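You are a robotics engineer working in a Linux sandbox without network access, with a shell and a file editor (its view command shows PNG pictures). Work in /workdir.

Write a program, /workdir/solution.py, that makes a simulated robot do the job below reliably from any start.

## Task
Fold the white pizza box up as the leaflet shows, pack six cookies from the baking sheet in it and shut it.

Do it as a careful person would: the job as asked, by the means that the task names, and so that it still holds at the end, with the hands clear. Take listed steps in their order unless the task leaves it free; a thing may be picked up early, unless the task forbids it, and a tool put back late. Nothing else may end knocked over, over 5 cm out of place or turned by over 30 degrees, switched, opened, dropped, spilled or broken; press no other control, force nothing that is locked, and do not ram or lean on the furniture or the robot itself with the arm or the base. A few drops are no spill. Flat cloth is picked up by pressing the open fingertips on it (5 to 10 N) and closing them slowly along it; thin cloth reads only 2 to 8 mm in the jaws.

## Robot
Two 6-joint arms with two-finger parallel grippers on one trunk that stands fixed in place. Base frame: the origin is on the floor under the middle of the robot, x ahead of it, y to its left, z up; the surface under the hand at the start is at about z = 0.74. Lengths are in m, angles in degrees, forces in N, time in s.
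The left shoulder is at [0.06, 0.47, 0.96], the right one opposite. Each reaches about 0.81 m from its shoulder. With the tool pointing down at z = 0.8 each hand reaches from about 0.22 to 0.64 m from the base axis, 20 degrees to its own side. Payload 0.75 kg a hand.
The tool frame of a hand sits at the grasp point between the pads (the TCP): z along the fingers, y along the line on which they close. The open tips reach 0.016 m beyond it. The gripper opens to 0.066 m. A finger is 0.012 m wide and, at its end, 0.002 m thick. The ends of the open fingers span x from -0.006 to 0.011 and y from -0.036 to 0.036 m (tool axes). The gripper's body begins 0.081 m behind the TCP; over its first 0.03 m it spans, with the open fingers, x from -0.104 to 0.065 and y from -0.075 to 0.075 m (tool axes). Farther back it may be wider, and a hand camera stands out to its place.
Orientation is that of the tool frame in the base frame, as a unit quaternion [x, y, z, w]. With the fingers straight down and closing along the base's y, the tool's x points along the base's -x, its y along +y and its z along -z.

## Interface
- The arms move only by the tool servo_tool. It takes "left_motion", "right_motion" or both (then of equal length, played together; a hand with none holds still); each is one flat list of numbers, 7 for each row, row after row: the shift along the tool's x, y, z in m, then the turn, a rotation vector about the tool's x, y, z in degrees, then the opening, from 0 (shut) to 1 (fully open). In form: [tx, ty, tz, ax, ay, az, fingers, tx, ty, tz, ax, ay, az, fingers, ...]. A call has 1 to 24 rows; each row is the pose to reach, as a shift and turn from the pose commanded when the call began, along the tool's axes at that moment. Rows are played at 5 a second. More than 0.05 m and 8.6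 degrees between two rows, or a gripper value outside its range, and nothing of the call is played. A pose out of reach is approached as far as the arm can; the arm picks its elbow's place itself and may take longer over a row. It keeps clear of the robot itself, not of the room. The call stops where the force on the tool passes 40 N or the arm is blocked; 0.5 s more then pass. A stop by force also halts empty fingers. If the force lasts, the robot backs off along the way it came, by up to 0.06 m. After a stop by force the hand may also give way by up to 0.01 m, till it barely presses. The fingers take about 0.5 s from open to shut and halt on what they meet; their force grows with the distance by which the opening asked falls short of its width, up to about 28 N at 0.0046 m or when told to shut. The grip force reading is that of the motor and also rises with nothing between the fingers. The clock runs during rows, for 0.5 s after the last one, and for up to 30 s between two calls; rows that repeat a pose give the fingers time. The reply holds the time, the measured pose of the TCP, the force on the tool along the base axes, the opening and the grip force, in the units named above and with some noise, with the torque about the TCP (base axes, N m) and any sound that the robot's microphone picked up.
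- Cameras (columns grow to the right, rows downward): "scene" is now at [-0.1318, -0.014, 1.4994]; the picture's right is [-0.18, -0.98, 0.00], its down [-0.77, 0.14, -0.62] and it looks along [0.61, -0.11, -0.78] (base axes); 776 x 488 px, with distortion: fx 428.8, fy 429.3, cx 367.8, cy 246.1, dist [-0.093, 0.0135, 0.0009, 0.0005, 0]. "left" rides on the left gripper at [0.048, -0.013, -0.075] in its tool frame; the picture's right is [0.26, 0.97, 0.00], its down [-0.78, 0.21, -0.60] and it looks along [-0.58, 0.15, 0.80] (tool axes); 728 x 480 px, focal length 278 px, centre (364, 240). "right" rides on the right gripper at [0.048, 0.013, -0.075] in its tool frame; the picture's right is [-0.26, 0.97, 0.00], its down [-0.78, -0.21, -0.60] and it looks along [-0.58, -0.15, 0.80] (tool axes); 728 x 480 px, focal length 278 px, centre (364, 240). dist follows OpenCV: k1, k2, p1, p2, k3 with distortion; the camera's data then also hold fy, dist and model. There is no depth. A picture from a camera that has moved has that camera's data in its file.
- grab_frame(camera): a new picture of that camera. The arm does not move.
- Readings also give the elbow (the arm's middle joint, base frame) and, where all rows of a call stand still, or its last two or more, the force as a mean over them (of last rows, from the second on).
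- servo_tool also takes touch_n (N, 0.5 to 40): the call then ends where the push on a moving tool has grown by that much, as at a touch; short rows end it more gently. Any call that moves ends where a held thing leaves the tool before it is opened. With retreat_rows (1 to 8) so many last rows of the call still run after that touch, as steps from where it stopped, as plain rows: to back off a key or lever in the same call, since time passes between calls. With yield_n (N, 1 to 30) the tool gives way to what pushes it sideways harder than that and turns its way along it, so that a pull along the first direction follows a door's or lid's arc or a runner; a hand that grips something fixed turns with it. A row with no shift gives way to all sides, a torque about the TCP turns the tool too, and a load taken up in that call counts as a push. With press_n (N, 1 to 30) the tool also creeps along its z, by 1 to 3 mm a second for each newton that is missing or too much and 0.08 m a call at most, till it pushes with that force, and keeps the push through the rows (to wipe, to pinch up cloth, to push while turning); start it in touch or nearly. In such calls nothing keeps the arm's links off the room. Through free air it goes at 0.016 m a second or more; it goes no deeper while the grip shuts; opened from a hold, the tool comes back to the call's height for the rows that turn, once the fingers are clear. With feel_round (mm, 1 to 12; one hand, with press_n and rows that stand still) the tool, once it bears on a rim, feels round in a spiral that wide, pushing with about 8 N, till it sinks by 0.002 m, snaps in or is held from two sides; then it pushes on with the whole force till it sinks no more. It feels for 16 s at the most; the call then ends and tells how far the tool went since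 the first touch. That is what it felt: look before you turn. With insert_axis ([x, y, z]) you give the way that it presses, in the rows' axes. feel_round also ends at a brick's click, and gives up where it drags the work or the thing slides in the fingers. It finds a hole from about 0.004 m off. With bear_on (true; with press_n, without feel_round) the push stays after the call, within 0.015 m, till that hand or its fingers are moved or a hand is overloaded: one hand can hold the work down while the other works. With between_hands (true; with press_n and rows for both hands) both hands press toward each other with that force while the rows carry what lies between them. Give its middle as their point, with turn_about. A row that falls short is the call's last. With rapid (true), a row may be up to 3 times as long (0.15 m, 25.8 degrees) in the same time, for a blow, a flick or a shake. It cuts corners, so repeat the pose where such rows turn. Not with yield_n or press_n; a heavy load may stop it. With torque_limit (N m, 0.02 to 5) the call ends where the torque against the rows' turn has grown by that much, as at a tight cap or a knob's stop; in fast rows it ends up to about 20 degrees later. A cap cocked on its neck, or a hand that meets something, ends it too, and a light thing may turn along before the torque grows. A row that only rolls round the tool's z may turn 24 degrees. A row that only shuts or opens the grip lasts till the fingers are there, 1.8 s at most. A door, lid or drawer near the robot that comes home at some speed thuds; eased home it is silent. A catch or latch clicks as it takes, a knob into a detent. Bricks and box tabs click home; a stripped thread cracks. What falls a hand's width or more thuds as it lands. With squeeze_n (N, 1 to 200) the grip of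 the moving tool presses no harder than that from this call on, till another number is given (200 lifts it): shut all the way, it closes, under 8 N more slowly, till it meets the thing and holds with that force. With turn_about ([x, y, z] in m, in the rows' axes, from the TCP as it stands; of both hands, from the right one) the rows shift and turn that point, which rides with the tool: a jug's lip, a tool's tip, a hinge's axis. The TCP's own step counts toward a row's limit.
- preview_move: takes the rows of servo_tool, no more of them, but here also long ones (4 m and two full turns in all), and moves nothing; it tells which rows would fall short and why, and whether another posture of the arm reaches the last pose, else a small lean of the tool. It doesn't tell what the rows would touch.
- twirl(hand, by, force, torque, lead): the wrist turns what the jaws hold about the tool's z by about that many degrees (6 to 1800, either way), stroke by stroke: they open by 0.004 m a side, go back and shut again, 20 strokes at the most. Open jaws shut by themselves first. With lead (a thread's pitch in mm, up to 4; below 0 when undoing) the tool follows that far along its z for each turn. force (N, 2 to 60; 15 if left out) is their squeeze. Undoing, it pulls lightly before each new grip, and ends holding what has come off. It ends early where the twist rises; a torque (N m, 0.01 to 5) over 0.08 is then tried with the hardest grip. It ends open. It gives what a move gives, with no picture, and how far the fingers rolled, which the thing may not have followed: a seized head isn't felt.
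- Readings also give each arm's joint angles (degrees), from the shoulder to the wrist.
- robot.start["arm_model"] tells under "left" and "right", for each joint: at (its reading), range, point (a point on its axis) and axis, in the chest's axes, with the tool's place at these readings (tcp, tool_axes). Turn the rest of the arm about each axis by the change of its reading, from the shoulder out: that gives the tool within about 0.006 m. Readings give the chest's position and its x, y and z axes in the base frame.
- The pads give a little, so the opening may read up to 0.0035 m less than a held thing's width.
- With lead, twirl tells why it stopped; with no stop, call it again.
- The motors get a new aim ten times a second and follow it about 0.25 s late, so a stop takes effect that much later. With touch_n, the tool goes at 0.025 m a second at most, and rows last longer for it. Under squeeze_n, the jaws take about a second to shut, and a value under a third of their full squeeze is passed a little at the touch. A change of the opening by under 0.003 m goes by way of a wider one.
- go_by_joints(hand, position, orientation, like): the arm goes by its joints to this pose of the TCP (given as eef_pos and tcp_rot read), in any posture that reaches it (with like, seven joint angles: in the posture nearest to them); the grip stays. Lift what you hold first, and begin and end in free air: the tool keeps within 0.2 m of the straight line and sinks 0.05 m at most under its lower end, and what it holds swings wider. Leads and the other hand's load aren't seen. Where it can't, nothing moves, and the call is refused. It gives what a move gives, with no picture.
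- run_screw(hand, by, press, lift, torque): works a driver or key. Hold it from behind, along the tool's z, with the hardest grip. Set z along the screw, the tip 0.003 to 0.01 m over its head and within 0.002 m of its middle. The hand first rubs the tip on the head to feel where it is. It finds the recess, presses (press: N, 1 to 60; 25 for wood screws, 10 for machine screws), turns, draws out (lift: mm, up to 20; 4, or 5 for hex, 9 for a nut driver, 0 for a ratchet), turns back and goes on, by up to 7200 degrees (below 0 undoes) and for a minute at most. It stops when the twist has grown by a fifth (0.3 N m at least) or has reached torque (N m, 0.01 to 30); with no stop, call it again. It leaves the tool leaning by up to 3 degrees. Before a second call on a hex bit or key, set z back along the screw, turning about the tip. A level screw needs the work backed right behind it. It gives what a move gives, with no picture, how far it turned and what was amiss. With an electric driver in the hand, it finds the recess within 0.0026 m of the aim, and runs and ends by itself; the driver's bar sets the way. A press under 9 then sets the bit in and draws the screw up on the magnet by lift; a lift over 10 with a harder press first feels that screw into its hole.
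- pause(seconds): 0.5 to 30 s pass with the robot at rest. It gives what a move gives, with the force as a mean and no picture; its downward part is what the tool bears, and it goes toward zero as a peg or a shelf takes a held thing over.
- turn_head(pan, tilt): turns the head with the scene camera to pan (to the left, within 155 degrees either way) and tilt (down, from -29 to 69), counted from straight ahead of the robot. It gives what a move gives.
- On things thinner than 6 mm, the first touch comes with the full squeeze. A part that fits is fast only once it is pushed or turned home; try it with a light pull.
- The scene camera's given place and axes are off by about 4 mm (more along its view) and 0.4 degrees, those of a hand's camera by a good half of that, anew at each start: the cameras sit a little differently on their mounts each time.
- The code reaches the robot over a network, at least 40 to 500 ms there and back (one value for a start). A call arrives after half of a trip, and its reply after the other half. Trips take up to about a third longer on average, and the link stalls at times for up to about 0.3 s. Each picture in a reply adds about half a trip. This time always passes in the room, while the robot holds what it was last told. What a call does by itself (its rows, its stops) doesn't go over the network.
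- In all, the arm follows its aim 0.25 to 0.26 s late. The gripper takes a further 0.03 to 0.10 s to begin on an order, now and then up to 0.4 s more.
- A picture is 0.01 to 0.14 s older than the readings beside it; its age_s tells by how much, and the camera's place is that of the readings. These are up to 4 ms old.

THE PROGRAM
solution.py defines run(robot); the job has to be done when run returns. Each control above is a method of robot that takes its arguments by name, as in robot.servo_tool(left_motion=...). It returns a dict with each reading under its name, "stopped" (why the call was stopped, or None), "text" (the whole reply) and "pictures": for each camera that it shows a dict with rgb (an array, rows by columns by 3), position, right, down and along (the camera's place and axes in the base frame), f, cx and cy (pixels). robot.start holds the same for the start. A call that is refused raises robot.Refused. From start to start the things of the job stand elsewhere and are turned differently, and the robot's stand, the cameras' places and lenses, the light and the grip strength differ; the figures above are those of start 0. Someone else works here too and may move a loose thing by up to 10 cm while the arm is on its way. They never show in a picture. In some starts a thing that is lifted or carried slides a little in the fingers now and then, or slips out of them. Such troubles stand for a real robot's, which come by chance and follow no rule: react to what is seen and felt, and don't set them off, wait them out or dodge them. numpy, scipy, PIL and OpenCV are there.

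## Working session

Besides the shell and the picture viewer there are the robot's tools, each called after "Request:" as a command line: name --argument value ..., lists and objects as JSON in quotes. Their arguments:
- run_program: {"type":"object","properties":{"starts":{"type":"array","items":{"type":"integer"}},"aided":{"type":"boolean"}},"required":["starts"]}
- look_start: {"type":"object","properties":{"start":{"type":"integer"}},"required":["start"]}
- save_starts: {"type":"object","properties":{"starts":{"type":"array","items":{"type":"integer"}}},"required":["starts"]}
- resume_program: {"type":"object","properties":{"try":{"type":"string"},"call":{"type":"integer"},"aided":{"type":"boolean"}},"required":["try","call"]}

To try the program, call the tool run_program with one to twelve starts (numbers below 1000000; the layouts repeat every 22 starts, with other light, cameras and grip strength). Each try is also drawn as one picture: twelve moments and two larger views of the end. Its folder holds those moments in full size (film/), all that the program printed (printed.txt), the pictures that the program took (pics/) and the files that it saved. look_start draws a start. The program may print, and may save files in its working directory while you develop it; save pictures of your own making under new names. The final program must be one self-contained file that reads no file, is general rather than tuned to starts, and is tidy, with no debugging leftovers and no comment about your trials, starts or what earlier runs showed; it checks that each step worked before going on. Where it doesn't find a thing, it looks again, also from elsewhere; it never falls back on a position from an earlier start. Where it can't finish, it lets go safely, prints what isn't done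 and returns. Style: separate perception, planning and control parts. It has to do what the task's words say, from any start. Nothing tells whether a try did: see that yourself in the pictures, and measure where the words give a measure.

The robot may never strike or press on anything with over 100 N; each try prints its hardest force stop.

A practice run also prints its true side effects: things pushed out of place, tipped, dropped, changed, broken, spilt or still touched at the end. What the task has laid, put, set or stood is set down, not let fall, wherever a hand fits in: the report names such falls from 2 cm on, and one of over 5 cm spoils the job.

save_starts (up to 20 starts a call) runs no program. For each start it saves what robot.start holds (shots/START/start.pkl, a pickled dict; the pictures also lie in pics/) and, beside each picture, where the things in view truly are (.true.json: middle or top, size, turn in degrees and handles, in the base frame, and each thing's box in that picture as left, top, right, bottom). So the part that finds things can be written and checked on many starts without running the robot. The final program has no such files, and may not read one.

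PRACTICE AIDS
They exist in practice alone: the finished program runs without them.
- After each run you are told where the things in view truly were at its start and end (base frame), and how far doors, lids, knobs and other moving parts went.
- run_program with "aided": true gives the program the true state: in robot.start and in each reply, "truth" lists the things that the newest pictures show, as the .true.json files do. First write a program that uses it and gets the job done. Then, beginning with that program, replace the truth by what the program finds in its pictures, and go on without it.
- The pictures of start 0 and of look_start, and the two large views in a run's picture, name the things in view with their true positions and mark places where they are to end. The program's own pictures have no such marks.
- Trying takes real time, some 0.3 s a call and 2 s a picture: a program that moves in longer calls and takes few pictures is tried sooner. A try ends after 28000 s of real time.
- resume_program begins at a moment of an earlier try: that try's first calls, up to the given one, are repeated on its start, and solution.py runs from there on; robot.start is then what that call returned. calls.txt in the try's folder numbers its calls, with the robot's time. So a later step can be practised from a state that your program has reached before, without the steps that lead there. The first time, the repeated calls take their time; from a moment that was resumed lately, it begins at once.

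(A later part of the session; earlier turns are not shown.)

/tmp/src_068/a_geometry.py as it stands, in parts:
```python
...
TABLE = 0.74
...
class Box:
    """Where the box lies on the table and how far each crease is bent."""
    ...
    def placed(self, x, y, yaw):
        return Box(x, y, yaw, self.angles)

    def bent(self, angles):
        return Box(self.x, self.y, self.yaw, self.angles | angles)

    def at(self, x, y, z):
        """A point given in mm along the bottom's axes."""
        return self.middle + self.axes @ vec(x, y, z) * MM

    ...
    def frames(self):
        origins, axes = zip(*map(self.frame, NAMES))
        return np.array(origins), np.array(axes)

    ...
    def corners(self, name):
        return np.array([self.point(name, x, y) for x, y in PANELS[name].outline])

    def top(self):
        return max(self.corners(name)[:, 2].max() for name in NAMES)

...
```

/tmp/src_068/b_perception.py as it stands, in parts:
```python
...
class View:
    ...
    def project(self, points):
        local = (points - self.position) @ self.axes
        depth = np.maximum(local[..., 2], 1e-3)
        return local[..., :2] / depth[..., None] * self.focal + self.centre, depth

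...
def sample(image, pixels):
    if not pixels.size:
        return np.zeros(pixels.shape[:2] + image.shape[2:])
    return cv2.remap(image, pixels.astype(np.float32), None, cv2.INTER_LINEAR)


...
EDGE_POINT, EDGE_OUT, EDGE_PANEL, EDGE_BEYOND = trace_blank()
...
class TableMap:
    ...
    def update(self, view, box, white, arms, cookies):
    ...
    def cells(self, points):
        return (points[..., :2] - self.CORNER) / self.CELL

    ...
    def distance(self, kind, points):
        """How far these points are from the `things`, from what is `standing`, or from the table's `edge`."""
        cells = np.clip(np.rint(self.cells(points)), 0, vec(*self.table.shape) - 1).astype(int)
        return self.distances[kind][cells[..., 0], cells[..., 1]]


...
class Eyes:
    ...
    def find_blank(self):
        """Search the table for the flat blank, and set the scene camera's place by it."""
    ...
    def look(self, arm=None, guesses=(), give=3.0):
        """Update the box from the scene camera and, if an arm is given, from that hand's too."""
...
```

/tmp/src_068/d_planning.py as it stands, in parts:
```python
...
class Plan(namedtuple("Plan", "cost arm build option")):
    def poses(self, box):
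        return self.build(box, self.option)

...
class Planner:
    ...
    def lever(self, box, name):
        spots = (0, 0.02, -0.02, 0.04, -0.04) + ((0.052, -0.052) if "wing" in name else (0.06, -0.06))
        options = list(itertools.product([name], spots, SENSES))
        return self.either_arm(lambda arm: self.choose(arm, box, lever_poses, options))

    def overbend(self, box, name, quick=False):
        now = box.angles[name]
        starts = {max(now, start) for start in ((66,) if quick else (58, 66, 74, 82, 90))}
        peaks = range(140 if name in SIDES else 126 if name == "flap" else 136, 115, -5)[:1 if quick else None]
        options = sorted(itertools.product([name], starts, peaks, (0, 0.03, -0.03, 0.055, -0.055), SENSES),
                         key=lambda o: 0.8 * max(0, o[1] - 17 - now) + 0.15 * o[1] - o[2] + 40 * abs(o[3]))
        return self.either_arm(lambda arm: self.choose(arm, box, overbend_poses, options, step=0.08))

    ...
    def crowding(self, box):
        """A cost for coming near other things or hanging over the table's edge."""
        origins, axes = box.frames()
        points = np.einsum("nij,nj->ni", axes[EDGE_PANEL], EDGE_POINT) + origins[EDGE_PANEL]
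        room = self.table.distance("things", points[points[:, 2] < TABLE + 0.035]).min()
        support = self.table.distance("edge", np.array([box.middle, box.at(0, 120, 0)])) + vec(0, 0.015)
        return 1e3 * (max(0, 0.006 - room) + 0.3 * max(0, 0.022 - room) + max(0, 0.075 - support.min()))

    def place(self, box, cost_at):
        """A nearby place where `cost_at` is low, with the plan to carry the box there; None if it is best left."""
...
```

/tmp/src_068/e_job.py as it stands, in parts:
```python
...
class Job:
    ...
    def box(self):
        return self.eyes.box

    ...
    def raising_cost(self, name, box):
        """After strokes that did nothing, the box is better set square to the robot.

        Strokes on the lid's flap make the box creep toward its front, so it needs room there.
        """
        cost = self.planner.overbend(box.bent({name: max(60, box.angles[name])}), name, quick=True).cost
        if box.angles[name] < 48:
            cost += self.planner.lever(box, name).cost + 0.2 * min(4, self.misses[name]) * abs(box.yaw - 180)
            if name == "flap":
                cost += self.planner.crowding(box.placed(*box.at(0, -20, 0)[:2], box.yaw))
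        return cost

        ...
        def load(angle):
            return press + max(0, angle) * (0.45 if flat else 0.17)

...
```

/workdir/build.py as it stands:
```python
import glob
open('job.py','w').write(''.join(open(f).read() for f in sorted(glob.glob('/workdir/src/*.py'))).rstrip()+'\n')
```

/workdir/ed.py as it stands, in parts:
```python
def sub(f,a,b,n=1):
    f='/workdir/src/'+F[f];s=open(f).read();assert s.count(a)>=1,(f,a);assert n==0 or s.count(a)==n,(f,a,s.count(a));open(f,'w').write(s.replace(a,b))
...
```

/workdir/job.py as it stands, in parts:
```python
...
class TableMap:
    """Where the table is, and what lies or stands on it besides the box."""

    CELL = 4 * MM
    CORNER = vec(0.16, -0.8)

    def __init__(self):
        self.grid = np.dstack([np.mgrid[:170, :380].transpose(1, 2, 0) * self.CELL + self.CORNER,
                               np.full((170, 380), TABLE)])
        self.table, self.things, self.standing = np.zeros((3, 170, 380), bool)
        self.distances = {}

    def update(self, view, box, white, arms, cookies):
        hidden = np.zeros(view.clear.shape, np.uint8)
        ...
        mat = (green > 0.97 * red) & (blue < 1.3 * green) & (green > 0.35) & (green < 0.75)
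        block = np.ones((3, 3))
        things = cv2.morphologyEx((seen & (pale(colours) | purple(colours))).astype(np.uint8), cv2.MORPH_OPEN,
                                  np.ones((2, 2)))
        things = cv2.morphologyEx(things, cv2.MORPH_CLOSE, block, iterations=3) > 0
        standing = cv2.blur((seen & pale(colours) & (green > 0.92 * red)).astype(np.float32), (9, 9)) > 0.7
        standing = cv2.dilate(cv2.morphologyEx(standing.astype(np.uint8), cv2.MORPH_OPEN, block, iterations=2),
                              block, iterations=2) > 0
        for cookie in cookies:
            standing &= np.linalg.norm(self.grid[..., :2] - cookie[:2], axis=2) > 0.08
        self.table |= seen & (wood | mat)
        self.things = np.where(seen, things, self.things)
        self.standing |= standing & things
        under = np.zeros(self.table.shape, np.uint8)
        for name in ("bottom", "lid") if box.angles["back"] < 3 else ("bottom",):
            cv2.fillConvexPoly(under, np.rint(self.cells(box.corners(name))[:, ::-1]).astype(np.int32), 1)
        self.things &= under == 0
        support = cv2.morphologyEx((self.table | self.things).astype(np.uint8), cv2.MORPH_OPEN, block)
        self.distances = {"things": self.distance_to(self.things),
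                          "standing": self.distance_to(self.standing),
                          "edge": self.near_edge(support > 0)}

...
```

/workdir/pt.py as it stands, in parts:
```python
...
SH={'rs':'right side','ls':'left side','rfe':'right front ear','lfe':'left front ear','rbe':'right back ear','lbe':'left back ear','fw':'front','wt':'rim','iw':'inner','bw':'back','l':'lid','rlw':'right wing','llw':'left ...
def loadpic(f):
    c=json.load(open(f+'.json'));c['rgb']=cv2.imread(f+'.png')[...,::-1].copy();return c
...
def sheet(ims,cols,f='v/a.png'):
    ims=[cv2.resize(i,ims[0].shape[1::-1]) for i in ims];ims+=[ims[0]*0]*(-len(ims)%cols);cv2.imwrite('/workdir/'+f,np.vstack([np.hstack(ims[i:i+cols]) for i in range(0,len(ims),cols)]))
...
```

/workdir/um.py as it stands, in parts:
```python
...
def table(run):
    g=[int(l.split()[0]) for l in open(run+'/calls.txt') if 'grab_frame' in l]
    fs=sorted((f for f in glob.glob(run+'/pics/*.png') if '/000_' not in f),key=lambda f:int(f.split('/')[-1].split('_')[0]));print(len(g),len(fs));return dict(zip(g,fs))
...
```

```bash
cd /workdir && cat > t235.py <<'EOF'
from pt import *
run='runs/068_start235'
g=[int(l.split()[0]) for l in open(run+'/calls.txt') if 'grab_frame' in l]
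fs=sorted((f for f in glob.glob(run+'/pics/*.png') if '/000_' not in f),key=lambda f:int(f.split('/')[-1].split('_')[0]));T=dict(zip(g,fs))
st=pickle.load(open('shots/15/start.pkl','rb'))
class Rb: start=st
j=Job(Rb);e=j.eyes
first=loadpic(T[4][:-4])
def pic(n):
    c=dict(first);c['rgb']=cv2.imread(T[n])[...,::-1].copy();return c
e.chart=lambda v:e.table.update(v,e.box,e.white,np.zeros((0,4)),e.cookies)
e.picture=lambda c:pic(4);print(e.find_blank(),e.box.middle,e.box.yaw)
A={SH[k]:v for k,v in dict(rs=89,ls=89,rfe=89,lfe=89,rbe=87,lbe=87,fw=89,wt=93,iw=86,llw=92).items()}
e.box=Box(.345,-.13,178,A)
for n in (402,405,417,426,437,448,458):
    e.picture=lambda c:pic(n)
    for _ in range(2): s=e.look(give=12)
    b=e.box;P=j.planner
    def room(box):
        o,a=box.frames();p=np.einsum("nij,nj->ni",a[EDGE_PANEL],EDGE_POINT)+o[EDGE_PANEL];return P.table.distance("things",p[p[:,2]<TABLE+.035]).min()*1e3
    j.misses['flap']=max(0,(n-406)//10)
    cost=functools.partial(j.raising_cost,'flap')
    pl=P.place(b,cost)
    print(n,b.middle*1e3,round(b.yaw,1),'m',round(s.match,2),'room',room(b),'crowd',P.crowding(b),'cost',cost(b),'lever',P.lever(b,'flap').cost,None if pl is None else (pl.poses(b)[2].tip-pl.poses(b)[1].tip)*1e3)
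    if n==405:
        for x in (.32,.35,.38,.41,.44,.47):
            print(x,' '.join(f"{P.lever(bb,'flap').cost:4.0f}/{P.overbend(bb.bent({'flap':60}),'flap',True).cost:3.0f}/{room(bb):3.0f}" for y in (-.19,-.17,-.15,-.13,-.11,-.09,-.07) for bb in [b.placed(x,y,180)]))
EOF
time python3 t235.py
```

```text
True [ 0.35 -0.24  0.74] 202.27452172925993
402 [ 342.58 -134.87  741.5 ] 168.8 m 0.69 room 30.560001 crowd 0.0 cost 5.953673233920364 lever 1.4119672512470023 None
405 [ 342.7 -134.5  741.5] 168.9 m 0.66 room 30.560001 crowd 0.0 cost 5.952023373374752 lever 1.4109209635386908 None
0.32    1/  1/ 88    1/  1/ 69    1/  1/ 50    1/  1/ 31    1/  1/ 11    1/  1/-11    1/  1/-27
0.35    1/  1/ 88    1/  1/ 69    1/  1/ 50    1/  1/ 31    1/  1/ 11    1/  1/ -9    1/  1/-27
0.38    1/  1/ 88    1/  1/ 69    1/  1/ 50    1/  1/ 31    1/  1/ 11    1/  1/-11    1/  1/-27
0.41    1/  1/ 84    1/  1/ 69    1/  1/ 50    1/  1/ 31    1/  1/ 11    1/  1/-11    1/  1/-27
0.44    1/  1/ 53    1/  1/ 53    1/  1/ 51    1/  1/ 32    1/  1/ 13    1/  1/ -8    1/  1/-27
0.47    1/  1/ 27    1/  1/ 27    1/  1/ 27    1/  1/ 27    1/  1/ 19    1/  1/ -4    1/  1/-23
417 [ 346.17 -124.94  741.5 ] 168.7 m 0.64 room 34.380005 crowd 0.0 cost 7.06782779881047 lever 1.4091390944994207 None
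426 [ 345.73 -126.1   741.5 ] 168.8 m 0.66 room 36.037205 crowd 0.0 cost 9.302346414948705 lever 1.4087230546989944 None
437 [ 344.68 -121.56  741.5 ] 168.8 m 0.66 room 34.380005 crowd 0.0 cost 11.510729995401826 lever 1.4116362134738003 None
448 [ 345.29 -108.39  741.5 ] 169.2 m 0.66 room 30.560001 crowd 0.0 cost 14.602804479602588 lever 1.4090633054353476 [-3.62  2.68  0.  ]
458 [ 345.42 -103.89  741.5 ] 169.6 m 0.65 room 34.380005 crowd 0.0 cost 13.101198303785319 lever 1.4042023044480119 [-3.88  1.96  0.  ]
real	0m8.017s
user	0m9.735s
sys	0m0.442s
```

```bash
cd /workdir && grep -n "^def pale" -A14 src/b_perception.py; cat >> t235.py <<'EOF'
ims=[]
for n in (405,458):
    e.picture=lambda c:pic(n)
    for _ in range(3): s=e.look(give=25)
    v=s.views[0];top=sample(v.rgb,v.project(e.table.grid)[0]).astype(np.uint8)
    im=cv2.resize(top[...,::-1],None,fx=5,fy=5,interpolation=cv2.INTER_CUBIC)
    m=cv2.resize(e.table.things.astype(np.uint8),None,fx=5,fy=5,interpolation=cv2.INTER_NEAREST)
    cv2.drawContours(im,cv2.findContours(m,cv2.RETR_LIST,cv2.CHAIN_APPROX_NONE)[0],-1,(0,0,255),1)
    cv2.polylines(im,[np.rint((e.table.cells(e.box.corners('bottom'))[:,::-1]+.5)*5).astype(np.int32)],True,(255,0,0),1)
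    ims.append(im[::-1,::-1][200:,400:1400])
    print(e.white,[ (sample(v.rgb,v.project(np.array([[x,y,.744]]))[0])/e.white).round(2) for x,y in ((.365,.1),(.35,.19))])
cv2.imwrite('v/a.png',np.hstack(ims))
EOF
python3 t235.py | tail -2
```

```text
325:def pale(colours):
326-    return (colours.min(-1) > 0.7) & (colours.min(-1) > 0.77 * colours.max(-1))
327-
328-
329-Disc = namedtuple("Disc", "top filled on_white")
330-
331-
332-def find_discs(view, white, centre, span, cell=MM):
333-    """Iced cookie tops in the level square round `centre`, the best seen first."""
334-    line = np.arange(-span, span, cell)
335-    grid = centre + np.stack(np.broadcast_arrays(line[:, None], line[None], 0), -1)
336-    colours = sample(view.rgb, view.project(grid)[0]) / white
337-    iced = cv2.morphologyEx(purple(colours).astype(np.float32), cv2.MORPH_CLOSE, np.ones((3, 3)))
338-    near = np.arange(-0.04, 0.04 + cell / 2, cell)
339-    radius = np.hypot(near[:, None], near[None])
448 [ 345.29 -108.39  741.5 ] 169.2 m 0.66 room 30.560001 crowd 0.0 cost 14.602804479602588 lever 1.4090633054353476 [-3.62  2.68  0.  ]
458 [ 345.42 -103.89  741.5 ] 169.6 m 0.65 room 34.380005 crowd 0.0 cost 13.101198303785319 lever 1.4042023044480119 [-3.88  1.96  0.  ]Traceback (most recent call last):
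  File "/workdir/t235.py", line 38, in <module>
    print(e.white,[ (sample(v.rgb,v.project(np.array([[x,y,.744]]))[0])/e.white).round(2) for x,y in ((.365,.1),(.35,.19))])
                     ~~~~~~^^^^^^^^^^^^^^^^^^^^^^^^^^^^^^^^^^^^^^^^^^^^
  File "/workdir/job.py", line 244, in sample
    return cv2.remap(image, pixels.astype(np.float32), None, cv2.INTER_LINEAR)
           ~~~~~~~~~^^^^^^^^^^^^^^^^^^^^^^^^^^^^^^^^^^^^^^^^^^^^^^^^^^^^^^^^^^
cv2.error: OpenCV(4.12.0) /io/opencv/modules/imgproc/src/imgwarp.cpp:1821: error: (-215:Assertion failed) ((map1.type() == CV_32FC2 || map1.type() == CV_16SC2) && map2.empty()) || (map1.type() == CV_32FC1 && map2.type() == CV_32FC1) in function 'remap'
```

View /workdir/v/a.png

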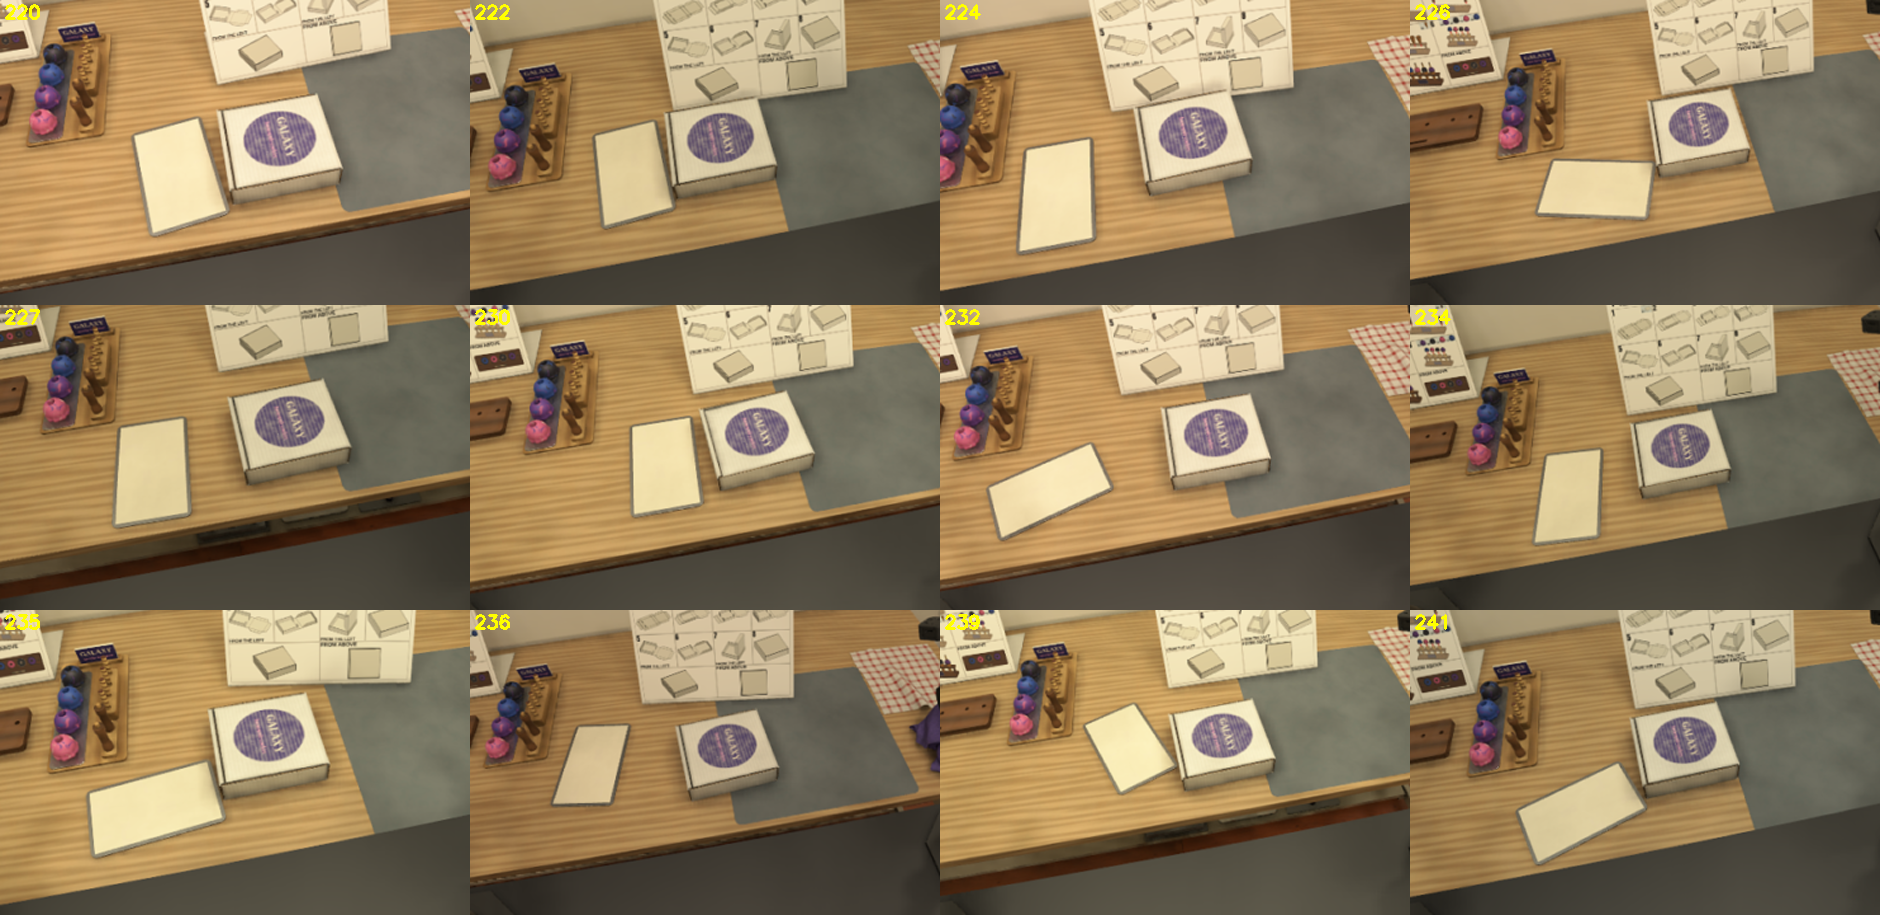

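```bash
cd /workdir && sed -i '/print(e.white,\[/d' t235.py && python3 t235.py | tail -1
```

```text
458 [ 345.42 -103.89  741.5 ] 169.6 m 0.65 room 34.380005 crowd 0.0 cost 13.101198303785319 lever 1.4042023044480119 [-3.88  1.96  0.  ]
```

View /workdir/v/a.png

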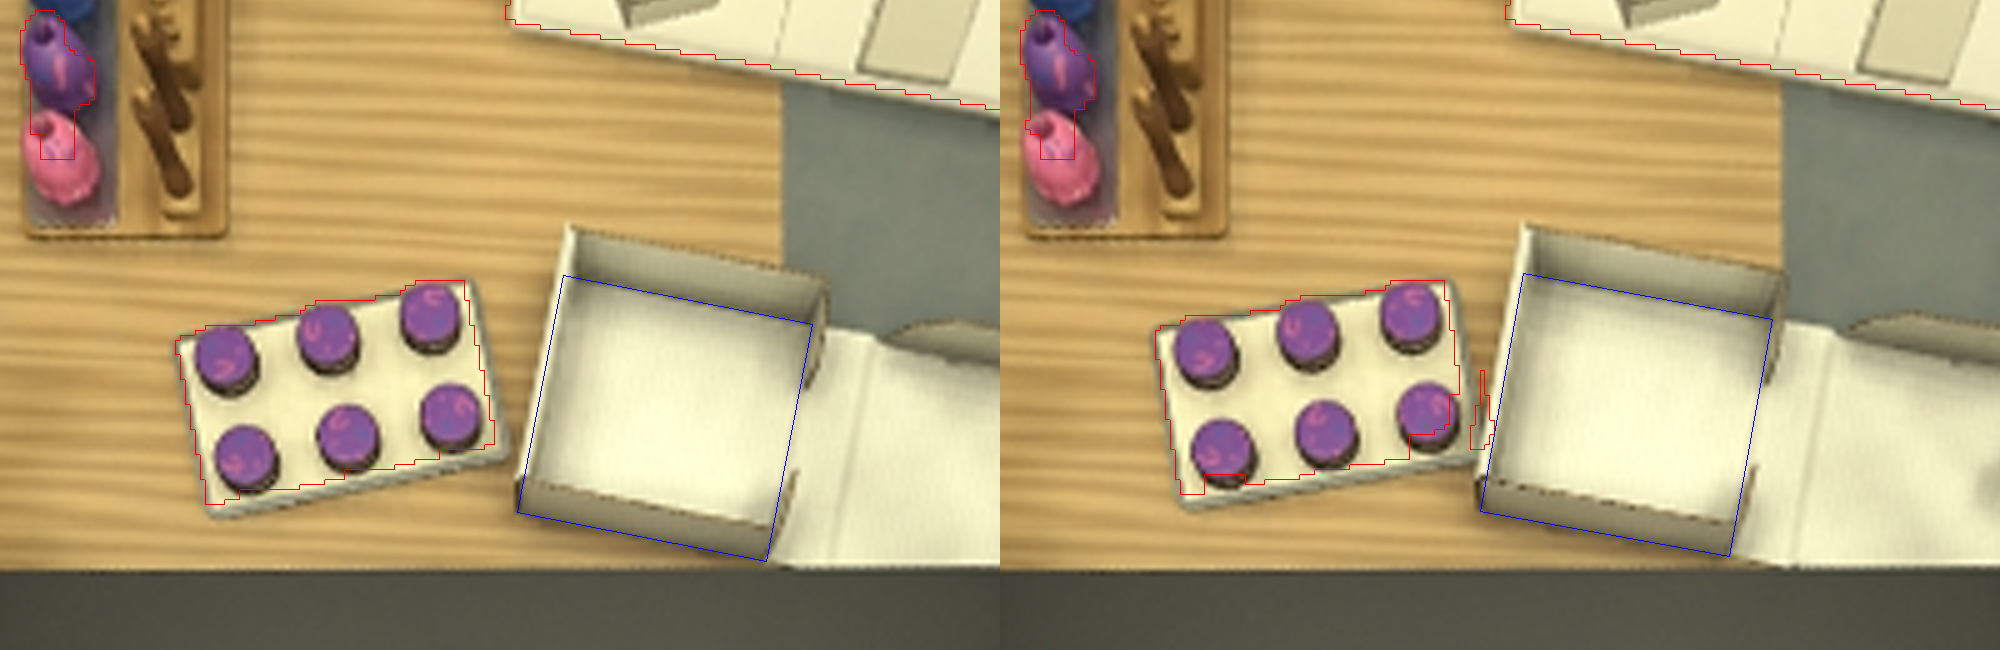

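```bash
cd /workdir && PYTHONPATH=/workdir python3 - <<'EOF'
from ed import *
sub('b','''    """Where the table is, and what lies or stands on it besides the box."""
''','''    """Where the table is, and what lies or stands on it besides the box.

    The place where the baking sheet is first seen stays taken, so that nudges to the sheet cannot add up.
    """
''')
sub('b','''self.table, self.things, self.standing = np.zeros((3, 170, 380), bool)''','''self.table, self.things, self.standing, self.sheet = np.zeros((4, 170, 380), bool)''')
sub('b','''        for cookie in cookies:
            standing &= np.linalg.norm(self.grid[..., :2] - cookie[:2], axis=2) > 0.08
''','''        by_cookies = np.zeros_like(seen)
        for cookie in cookies:
            by_cookies |= np.linalg.norm(self.grid[..., :2] - cookie[:2], axis=2) < 0.08
        if not self.sheet.any():
            self.sheet = things & by_cookies
''')
sub('b','''        self.standing |= standing & things
''','''        self.standing |= standing & things & ~by_cookies & ~self.sheet
''')
sub('b','''        self.things &= under == 0
''','''        self.things = self.things & (under == 0) | self.sheet
''')
sub('e','box.at(0, -20, 0)[:2]','box.at(0, -30, 0)[:2]')
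EOF
python3 build.py; python3 t235.py | grep -v "^0\."; sed -n 420,720p src/e_job.py
```

```text
True [ 0.35 -0.24  0.74] 202.27452172925993
402 [ 342.58 -134.87  741.5 ] 168.8 m 0.69 room 30.560001 crowd 0.0 cost 20.357675185138017 lever 1.4119672512470023 [-0.79  3.28  0.  ]
405 [ 342.7 -134.5  741.5] 168.9 m 0.66 room 30.560001 crowd 0.0 cost 20.3560253245924 lever 1.4109209635386908 [-0.93  3.18  0.  ]
417 [ 346.17 -124.94  741.5 ] 168.7 m 0.64 room 20.757202 crowd 0.37283936 cost 31.892549135175216 lever 1.4091390944994207 [ -4.34 -11.54   0.  ]
426 [ 345.73 -126.1   741.5 ] 168.8 m 0.66 room 20.757202 crowd 0.37283936 cost 34.127067751313454 lever 1.4087230546989944 [ -3.92 -11.64   0.  ]
437 [ 344.68 -121.56  741.5 ] 168.8 m 0.66 room 16.937202 crowd 1.5188395 cost 41.30145284238669 lever 1.4116362134738003 [ -2.89 -11.74   0.  ]
448 [ 345.29 -108.39  741.5 ] 169.2 m 0.66 room 3.8200002 crowd 7.634 cost 53.83680444717766 lever 1.4090633054353476 [ -3.62 -27.32   0.  ]
458 [ 345.42 -103.89  741.5 ] 169.6 m 0.65 room -3.8200002 crowd 17.566002 cost 53.481198418226235 lever 1.4042023044480119 [ -3.88 -28.04   0.  ]
        squeezing = left.aim()
        right.move([grip._replace(opening=0, press=0)])
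        right.let_go(0.055, 0.04)
        left.descend([shifted(squeezing, -UP * 1.5 * MM)], step=0.004)
        self.eyes.box = self.box.bent({"front": 90, "rim": 90, "inner": 88, "left side": 89, "right side": 89})
        self.lock_front()
        self.eyes.look(left, [front_guesses()])

    def squeeze_front(self, poses):
        """Shut the rolled wall between the left hand's fingers; a finger that rose would drag it open again."""
        for attempt in range(2):
            self.left.descend(poses[attempt:2], step=0.005, swing=4, hold=2, squeeze_n=200)
            self.left.descend(poses[2:], step=0.004)
            if 0.006 < self.left.shut() < 0.0105:
                return
        raise Setback("the inner wall did not roll in")

    def lock_front(self):
        """The right hand presses the wall home by its rim, while the left keeps it shut."""
        left, right, rounds = self.left, self.right, 0
        for inward in vec(0, -2.5, 2.5, 0) * MM:
            with contextlib.suppress(Setback):
                self.eyes.look(right)
            down = self.approach(self.planner.lock(self.box, left.body()), alone=False)[1]
            with contextlib.suppress(Stopped):
                self.pressed_home = self.press_front_home(shifted(down, self.box.axes[:, 1] * inward))
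                rounds += 1
            if self.pressed_home:
                break
            left.shut()
            right.lift(UP * 0.03)
        self.pressed_home |= rounds >= 2
        right.lift(UP * 0.035 + self.box.axes[:, 1] * 0.06)
        left.let_go(0.04, 0.06)

    def press_front_home(self, down):
        """Press harder while the left hand's grip eases; True if the tabs are heard or felt to go into their slots."""
        left, right, grip, depths = self.left, self.right, None, []
        right.reach(shifted(down, UP * 5 * MM, press=0))
        for press, *eased in LOCKING:
            if eased != grip:
                squeeze, opening = grip = eased
                left.push([left.aim()._replace(opening=opening)], hold=2, squeeze_n=squeeze)
            right.push([down._replace(press=press)], hold=2)
            depths.append(down.tip[2] - right.true_pose().tip[2])
            if not -5 * MM < depths[-1] < 8 * MM:
                raise Stopped("the finger missed the rim")
        return bool(self.link.clicks or depths[-1] > min(2.5 * MM, depths[1] + 2.3 * MM))

    # --- cookies ---

    def packed(self):
        return [top for top in self.eyes.cookies if self.box.holds(top)]

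    def pack(self):
        self.persist("placing the tray for packing", lambda: self.tray_placed, self.place_tray, 3)
        self.persist("packing six cookies", lambda: len(self.packed()) >= 6, self.pack_one, 20)

    def place_tray(self):
        self.arrange(lambda box: self.planner.packing_cost(box) + self.planner.closing_cost(box))
        self.tray_placed = True

    def take_stock(self):
        for arm in self.arms:
            self.park(arm)
        self.eyes.count_cookies(self.eyes.look().views[0])

    def pack_one(self):
        """Bring one cookie to the next free place, or to where the right hand can take it over from the left."""
        self.take_stock()
        inside, slots = self.packed(), slot_tops(self.box)
        free = [slot for slot in slots if all(math.dist(slot, top) > 0.032 for top in inside)]
        loose = sorted((top for top in self.eyes.cookies if not self.box.holds(top)), key=lambda top: top[1])
        if len(inside) >= 6:
            return
        if not free or not loose:
            raise Setback("no cookie or no room for one can be seen")
        relayed = [top for top in inside if math.dist(top, slots[-1]) < 0.032]
        walls = tray_balls(self.box, [top for top in inside if math.dist(top, slots[-1]) >= 0.032])
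        ways = [(0, self.left, loose[0], free[0]), (2, self.right, loose[0], free[0])]
        ways += [(-20, self.right, top, free[0]) for top in relayed] or [(12, self.left, loose[0], free[-1])]
        ways += [(10, self.left, loose[0], spot) for spot in self.vacated
                 if spot[1] < loose[0][1] - 0.02 and math.dist(spot, loose[0]) > 0.05]
        take, top, put, goal = self.planner.transfer(ways, walls)
        self.move_cookie(take, top, put, goal)
        if take.arm is self.right and take.cost < 8 and not self.box.holds(top):
            self.vacated.append(top)

    def move_cookie(self, take, top, put, goal):
        arm = take.arm
        self.travel(arm, take.poses(top)[0]._replace(opening=OPEN))
        seen = self.eyes.cookies_near(self.eyes.hand_view(arm)[0], top, 0.07)
        if not seen or math.dist(seen[0], top) > 0.025:
            raise Setback("the cookie is not where it was")
        take = self.planner.within_reach(take, seen[0])
        above, grip = take.poses(seen[0])
        opening = 0.06 if self.box.holds(top) else OPEN
        arm.reach(shifted(grip, UP * 0.025, opening=opening))
        arm.reach(grip._replace(opening=opening))
        if not 0.045 < arm.shut(9, 0.04) < 0.053:
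            raise Setback("the cookie is not between the fingers")
        try:
            self.deliver_cookie(put, goal + UP * COOKIE_RADIUS * abs(sin(put.option[0] - take.option[0])))
        except Setback as setback:
            if arm.opening < 0.044 < arm.width() and not isinstance(setback, Slipped):
                self.travel(arm, above._replace(opening=None))
                self.set_cookie_down(arm, above, grip)
            raise

    def deliver_cookie(self, put, top):
        """Carry the cookie over its place, and allow for where the box lies now and how the cookie sits in the jaws."""
        arm, before, view = put.arm, self.box, None
        self.travel(arm, put.poses(top)[0]._replace(opening=None))
        with contextlib.suppress(Setback):
            view = self.eyes.look(arm).views[1]
        if arm.width() < 0.044:
            raise Setback("the cookie has slipped out of the fingers")
        if before.holds(top):
            top = self.box.at(*before.local(top))
        if math.dist(before.middle, self.box.middle) > 0.012:
            self.travel(arm, put.poses(top)[0]._replace(opening=None))
        elif view:
            held = top + arm.true_pose().tip - put.poses(top)[1].tip
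            for seen in self.eyes.cookies_near(view, held, 0.045)[:1]:
                top = top - np.clip(seen - held, -6 * MM, 6 * MM)
        self.set_cookie_down(arm, *put.poses(top))

    def set_cookie_down(self, arm, *poses):
        above, down = (pose._replace(opening=None) for pose in poses)
        arm.move([above], hold=0)
        arm.reach(shifted(down, UP * 7 * MM), step=0.015)
        with contextlib.suppress(Stopped):
            arm.move([down], step=1.5 * MM, touch_n=6)
        here = arm.aim()
        arm.move([here._replace(opening=0.056)], hold=2)
        arm.move([shifted(here, UP * 0.065)], hold=0)

    # --- lid ---

    def close_lid(self):
        flap = self.angle("flap")

        def act():
            if self.angle("back", "lid") < 20:
                self.arrange(self.planner.closing_cost)
            self.anchor()
            if self.angle("back", "lid") < 20:
                self.raise_lid(flap)
            self.sweep_lid()
            self.tuck_lid(flap)

        self.persist("shutting the lid", lambda: self.angle("back", "lid") > 174 and self.angle("back") > 78, act, 4,
                     lambda: [lid_guesses(flap)])

    def anchor(self):
        down = self.approach(self.planner.anchor(self.box))[1]
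        self.left.reach(shifted(down, UP * 5 * MM, press=0))
        self.left.move([down])

    def raise_lid(self, flap):
        poses = self.approach(self.planner.raise_lid(self.box, self.left.body()), alone=False)
        self.pinch(self.right, poses[1], 8)
        self.right.move(poses[2:], step=0.015, swing=5, hold=5)
        self.link.wait(5)
        self.right.move(poses[-2:4:-1], step=0.02, hold=0)
        self.right.let_go(0.03, 0.05)
        self.eyes.box = self.box.bent({"back": 30})
        self.park(self.right)
        self.eyes.look(None, [lid_guesses(flap, 0, 100)])

    def sweep_lid(self):
        poses = self.planner.sweep(self.box).poses(self.box)
        self.travel(self.right, poses[0])
        for part in (poses[1:5], poses[5:8], poses[8:11]):
            self.right.move(part, step=0.015, hold=2)
        self.left.lift(UP * 0.07 - self.box.axes[:, 1] * 0.08)
        self.right.move(poses[11:], step=0.01, hold=2)
        self.eyes.box = self.box.bent({"back": 90, "lid": sweep_stages(self.box)[-1][1] - 91})

    def tuck_lid(self, flap):
        left, right, expected = self.left, self.right, self.angle("back", "lid")
        plan = self.planner.tuck(self.box, right.body())
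        left.travel(plan.poses(self.box)[0], TABLE + 0.15)
        self.eyes.look(left, [lid_guesses(flap, 120, 169)])
        if self.angle("back", "lid") < expected - 9:
            raise Setback("the wings did not go inside the tray")
        box = self.box
        poses, toward_lid = plan.poses(box), box.axes[:, 1]
        left.move(poses[:1])
        left.reach(poses[1], 4 * MM, step=0.008)
        above, low, behind = self.planner.backstop(box, plan.body(box, 3)).poses(box)
        right.move([shifted(backed(right.aim(), 0.03), toward_lid * 0.04)], hold=0)
        right.travel(above, TABLE + 0.11, hold=0)
        right.move([low])
        right.reach(behind, step=0.008)
        for pose in poses[2:4] + poses[3:]:
            left.push([pose], step=0.005, hold=2)
        for ahead in (0.005, 0.012):
            if left.true_pose().tip[2] > poses[-1].tip[2] + 4 * MM:
                here = shifted(left.true_pose(), UP * 2 * MM - toward_lid * ahead)
                left.push([here, shifted(poses[-1], -toward_lid * ahead)], step=0.005, hold=2)
        self.link.wait(5)
        right.move([shifted(right.aim(), toward_lid * back + UP * rise) for back, rise in ((0.01, 0), (0.03, 0.08))])
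        left.push([left.aim()._replace(press=5)], hold=2)
        self.link.wait(20)
        left.lift(UP * 0.08)
        self.eyes.box = box.bent({"back": 90, "lid": 90, "flap": 90})
        for arm in self.arms:
            self.park(arm)
        self.eyes.look(None, [lid_guesses(flap)])


def run(robot):
    job = Job(robot)
    steps = job.steps()
    for number, step in enumerate(steps.values()):
        try:
            step()
        except Exception as reason:     # whatever went wrong, the hands must still let go and get clear
            print(f"Gave up at: {reason}. Not done: {', '.join(list(steps)[number:])}.")
            break
    else:
        print("Done: the box is folded, packed with six cookies and shut.")
    job.stand_clear()
```

```bash
cd /workdir && nproc; seq 0 21 | OMP_NUM_THREADS=1 xargs -P 4 -n 1 python3 dry2.py 2>&1 | sort -n | sed -E 's/ pack .* shut / shut /; s/ p1[0-9][0-9]//g; s/ tuck.*//'
```

```text
2
0 20s/947s (443,-223,199) rs ls (400,-223,180) lbe rbe lfe (385,-238,180) rfe fw (340,-148,180) roll(0,0.05,1,0)c2/1/1 llw (340,-88,180) lf (340,-103,180) rlw (430,-103,180) shut 0
1 16s/921s (322,-74,158) ls (340,-74,158) rs (430,-119,180) lbe rbe lfe (340,-44,180) earL rfe (370,-74,180) fw roll(0,0.05,1,0)c2/1/1 llw lf rlw (430,-74,180) shut 0
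2 20s/978s (307,-201,152) ls (355,-186,152) rs (370,-186,150) lbe rbe (370,-156,180) lfe (325,-171,180) rfe (370,-156,180) fw (340,-141,180) roll(0,0.05,1,0)c2/1/1 llw (340,-96,180) lf rlw (430,-96,180) shut 0
3 10s/943s (334,-65,143) ls (370,-65,143) rs lbe earR!12 rbe (400,-95,180) lfe (340,-35,180) earL rfe (370,-65,180) fw roll(0,0.05,1,0)c2/1/5 llw lf rlw (430,-65,180) (415,-35,180) shut 0
4 12s/959s (381,-119,179) rs (415,-119,179) ls (340,-119,179) lbe rbe (400,-104,180) lfe (340,-44,180) earL rfe (370,-74,180) fw roll(0,0.05,1,0)c2/1/1 llw lf rlw (430,-74,180) shut 0
5 49s/919s (311,-299,203) ls (325,-239,203) rs (430,-269,180) lbe rbe lfe rfe fw (340,-149,180) roll(0,0.05,1,0)c2/1/1 llw (340,-119,175) lf rlw (430,-119,180) shut 0
6 31s/952s (374,-221,175) ls rs (430,-221,180) lbe rbe lfe (400,-251,180) rfe fw (325,-146,175) roll(0,0.05,1,0)c2/1/1 llw (325,-116,175) lf (325,-146,180) rlw (430,-116,180) shut 0
7 22s/996s (468,-193,178) rs ls (400,-223,180) lbe rbe lfe (385,-238,180) rfe fw (370,-133,180) roll(0,0.05,1,0)c2/1/1 llw (385,-88,180) lf rlw (460,-88,180) shut 0
8 56s/904s (379,-275,168) ls rs (415,-275,170) lbe rbe lfe rfe fw (370,-290,175) (370,-215,150) roll(0,0.05,1,-30)c2/10/1 rollL!10 llw (385,-185,160) lf rlw (460,-185,170) shut 0
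9 79s/956s (368,-261,191) ls rs (370,-261,150) lbe rbe (370,-261,185) lfe rfe fw (355,-261,185) (355,-216,150) roll(0,0.05,1,-30)c2/10/1 rollL!10 llw (385,-186,160) lf rlw (385,-246,190) (385,-216,180) shut 0
10 20s/932s (413,-247,149) ls rs lbe rbe (415,-247,180) lfe rfe fw (370,-127,180) roll(0,0.05,1,0)c2/1/1 llw (355,-97,180) lf rlw (430,-97,180) shut 0
11 70s/1000s (446,-249,192) rs ls (400,-264,180) lbe rbe lfe rfe fw (385,-159,170) roll(0,0.05,1,-15)c2/6/1 llw lf rlw (385,-189,200) (385,-189,185) shut 0
12 29s/992s (399,-96,182) rs (430,-96,182) ls (370,-156,180) lbe rbe lfe (370,-306,180) rfe fw (355,-141,180) roll(0,0.05,1,0)c2/1/1 llw (355,-96,180) lf rlw (430,-96,180) shut 0
13 22s/957s (356,-199,212) rs (415,-154,212) crowd!18 crowd!18 crowd!18 crowd!18 (430,-154,180) ls (370,-154,180) lbe rbe lfe (340,-184,180) rfe (370,-184,180) fw (355,-139,180) roll(0,0.05,1,0)c2/1/1 llw (355,-94,180) lf rlw (430,-94,180) shut 0
14 16s/968s (366,-183,149) ls rs lbe rbe (370,-183,180) lfe (355,-198,180) rfe fw (325,-153,180) roll(0,0.05,1,0)c2/1/1 llw (325,-93,180) lf rlw (430,-93,180) shut 0
15 37s/955s (351,-240,202) ls rs (430,-240,180) lbe rbe lfe (400,-255,180) rfe fw (325,-150,180) roll(0,0.05,1,0)c2/1/1 llw (340,-120,175) lf (340,-150,180) rlw (430,-120,180) shut 0
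16 16s/943s (461,-64,183) rs (415,-79,183) ls (355,-109,175) lbe rbe (385,-109,180) lfe (340,-34,180) earL rfe (370,-64,180) fw roll(0,0.05,1,0)c2/1/6 llw lf rlw (430,-64,180) shut 0
17 23s/988s (361,-142,168) ls rs (385,-142,155) lbe rbe (385,-142,180) lfe (325,-172,180) rfe (370,-157,180) fw (340,-142,180) roll(0,0.05,1,0)c2/1/1 llw (325,-97,180) lf rlw (430,-97,180) shut 0
18 22s/968s (310,-148,178) ls rs (430,-178,180) lbe rbe lfe (325,-178,180) rfe (370,-163,180) fw (355,-133,180) roll(0,0.05,1,0)c2/1/1 llw (340,-88,180) lf rlw (430,-88,180) shut 0
19 28s/973s (448,-240,185) rs ls (400,-240,180) lbe rbe lfe rfe fw (385,-120,170) roll(0,0.05,1,0)c2/1/1 llw lf rlw (460,-105,180) shut 0
20 15s/959s (404,-28,185) rs (430,-103,185) ls (355,-103,175) lbe rbe (385,-118,180) lfe (325,-58,180) earL rfe (370,-73,180) fw roll(0,0.05,1,0)c2/1/1 llw lf rlw (430,-73,180) shut 0
21 15s/926s (382,-201,147) ls rs lbe rbe (385,-201,180) lfe (370,-216,180) rfe fw (325,-156,180) roll(0,0.05,1,0)c2/1/1 llw (325,-96,180) lf rlw (430,-96,180) shut 0
```

```bash
cd /workdir && awk 'length>120' job.py | head -3; cp job.py solution.py && rm -rf /tmp/src_069 && cp -r src /tmp/src_069; df -h /workdir | tail -1
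```

```text
/dev/vda        252G  8.3G   73G  11% /
```

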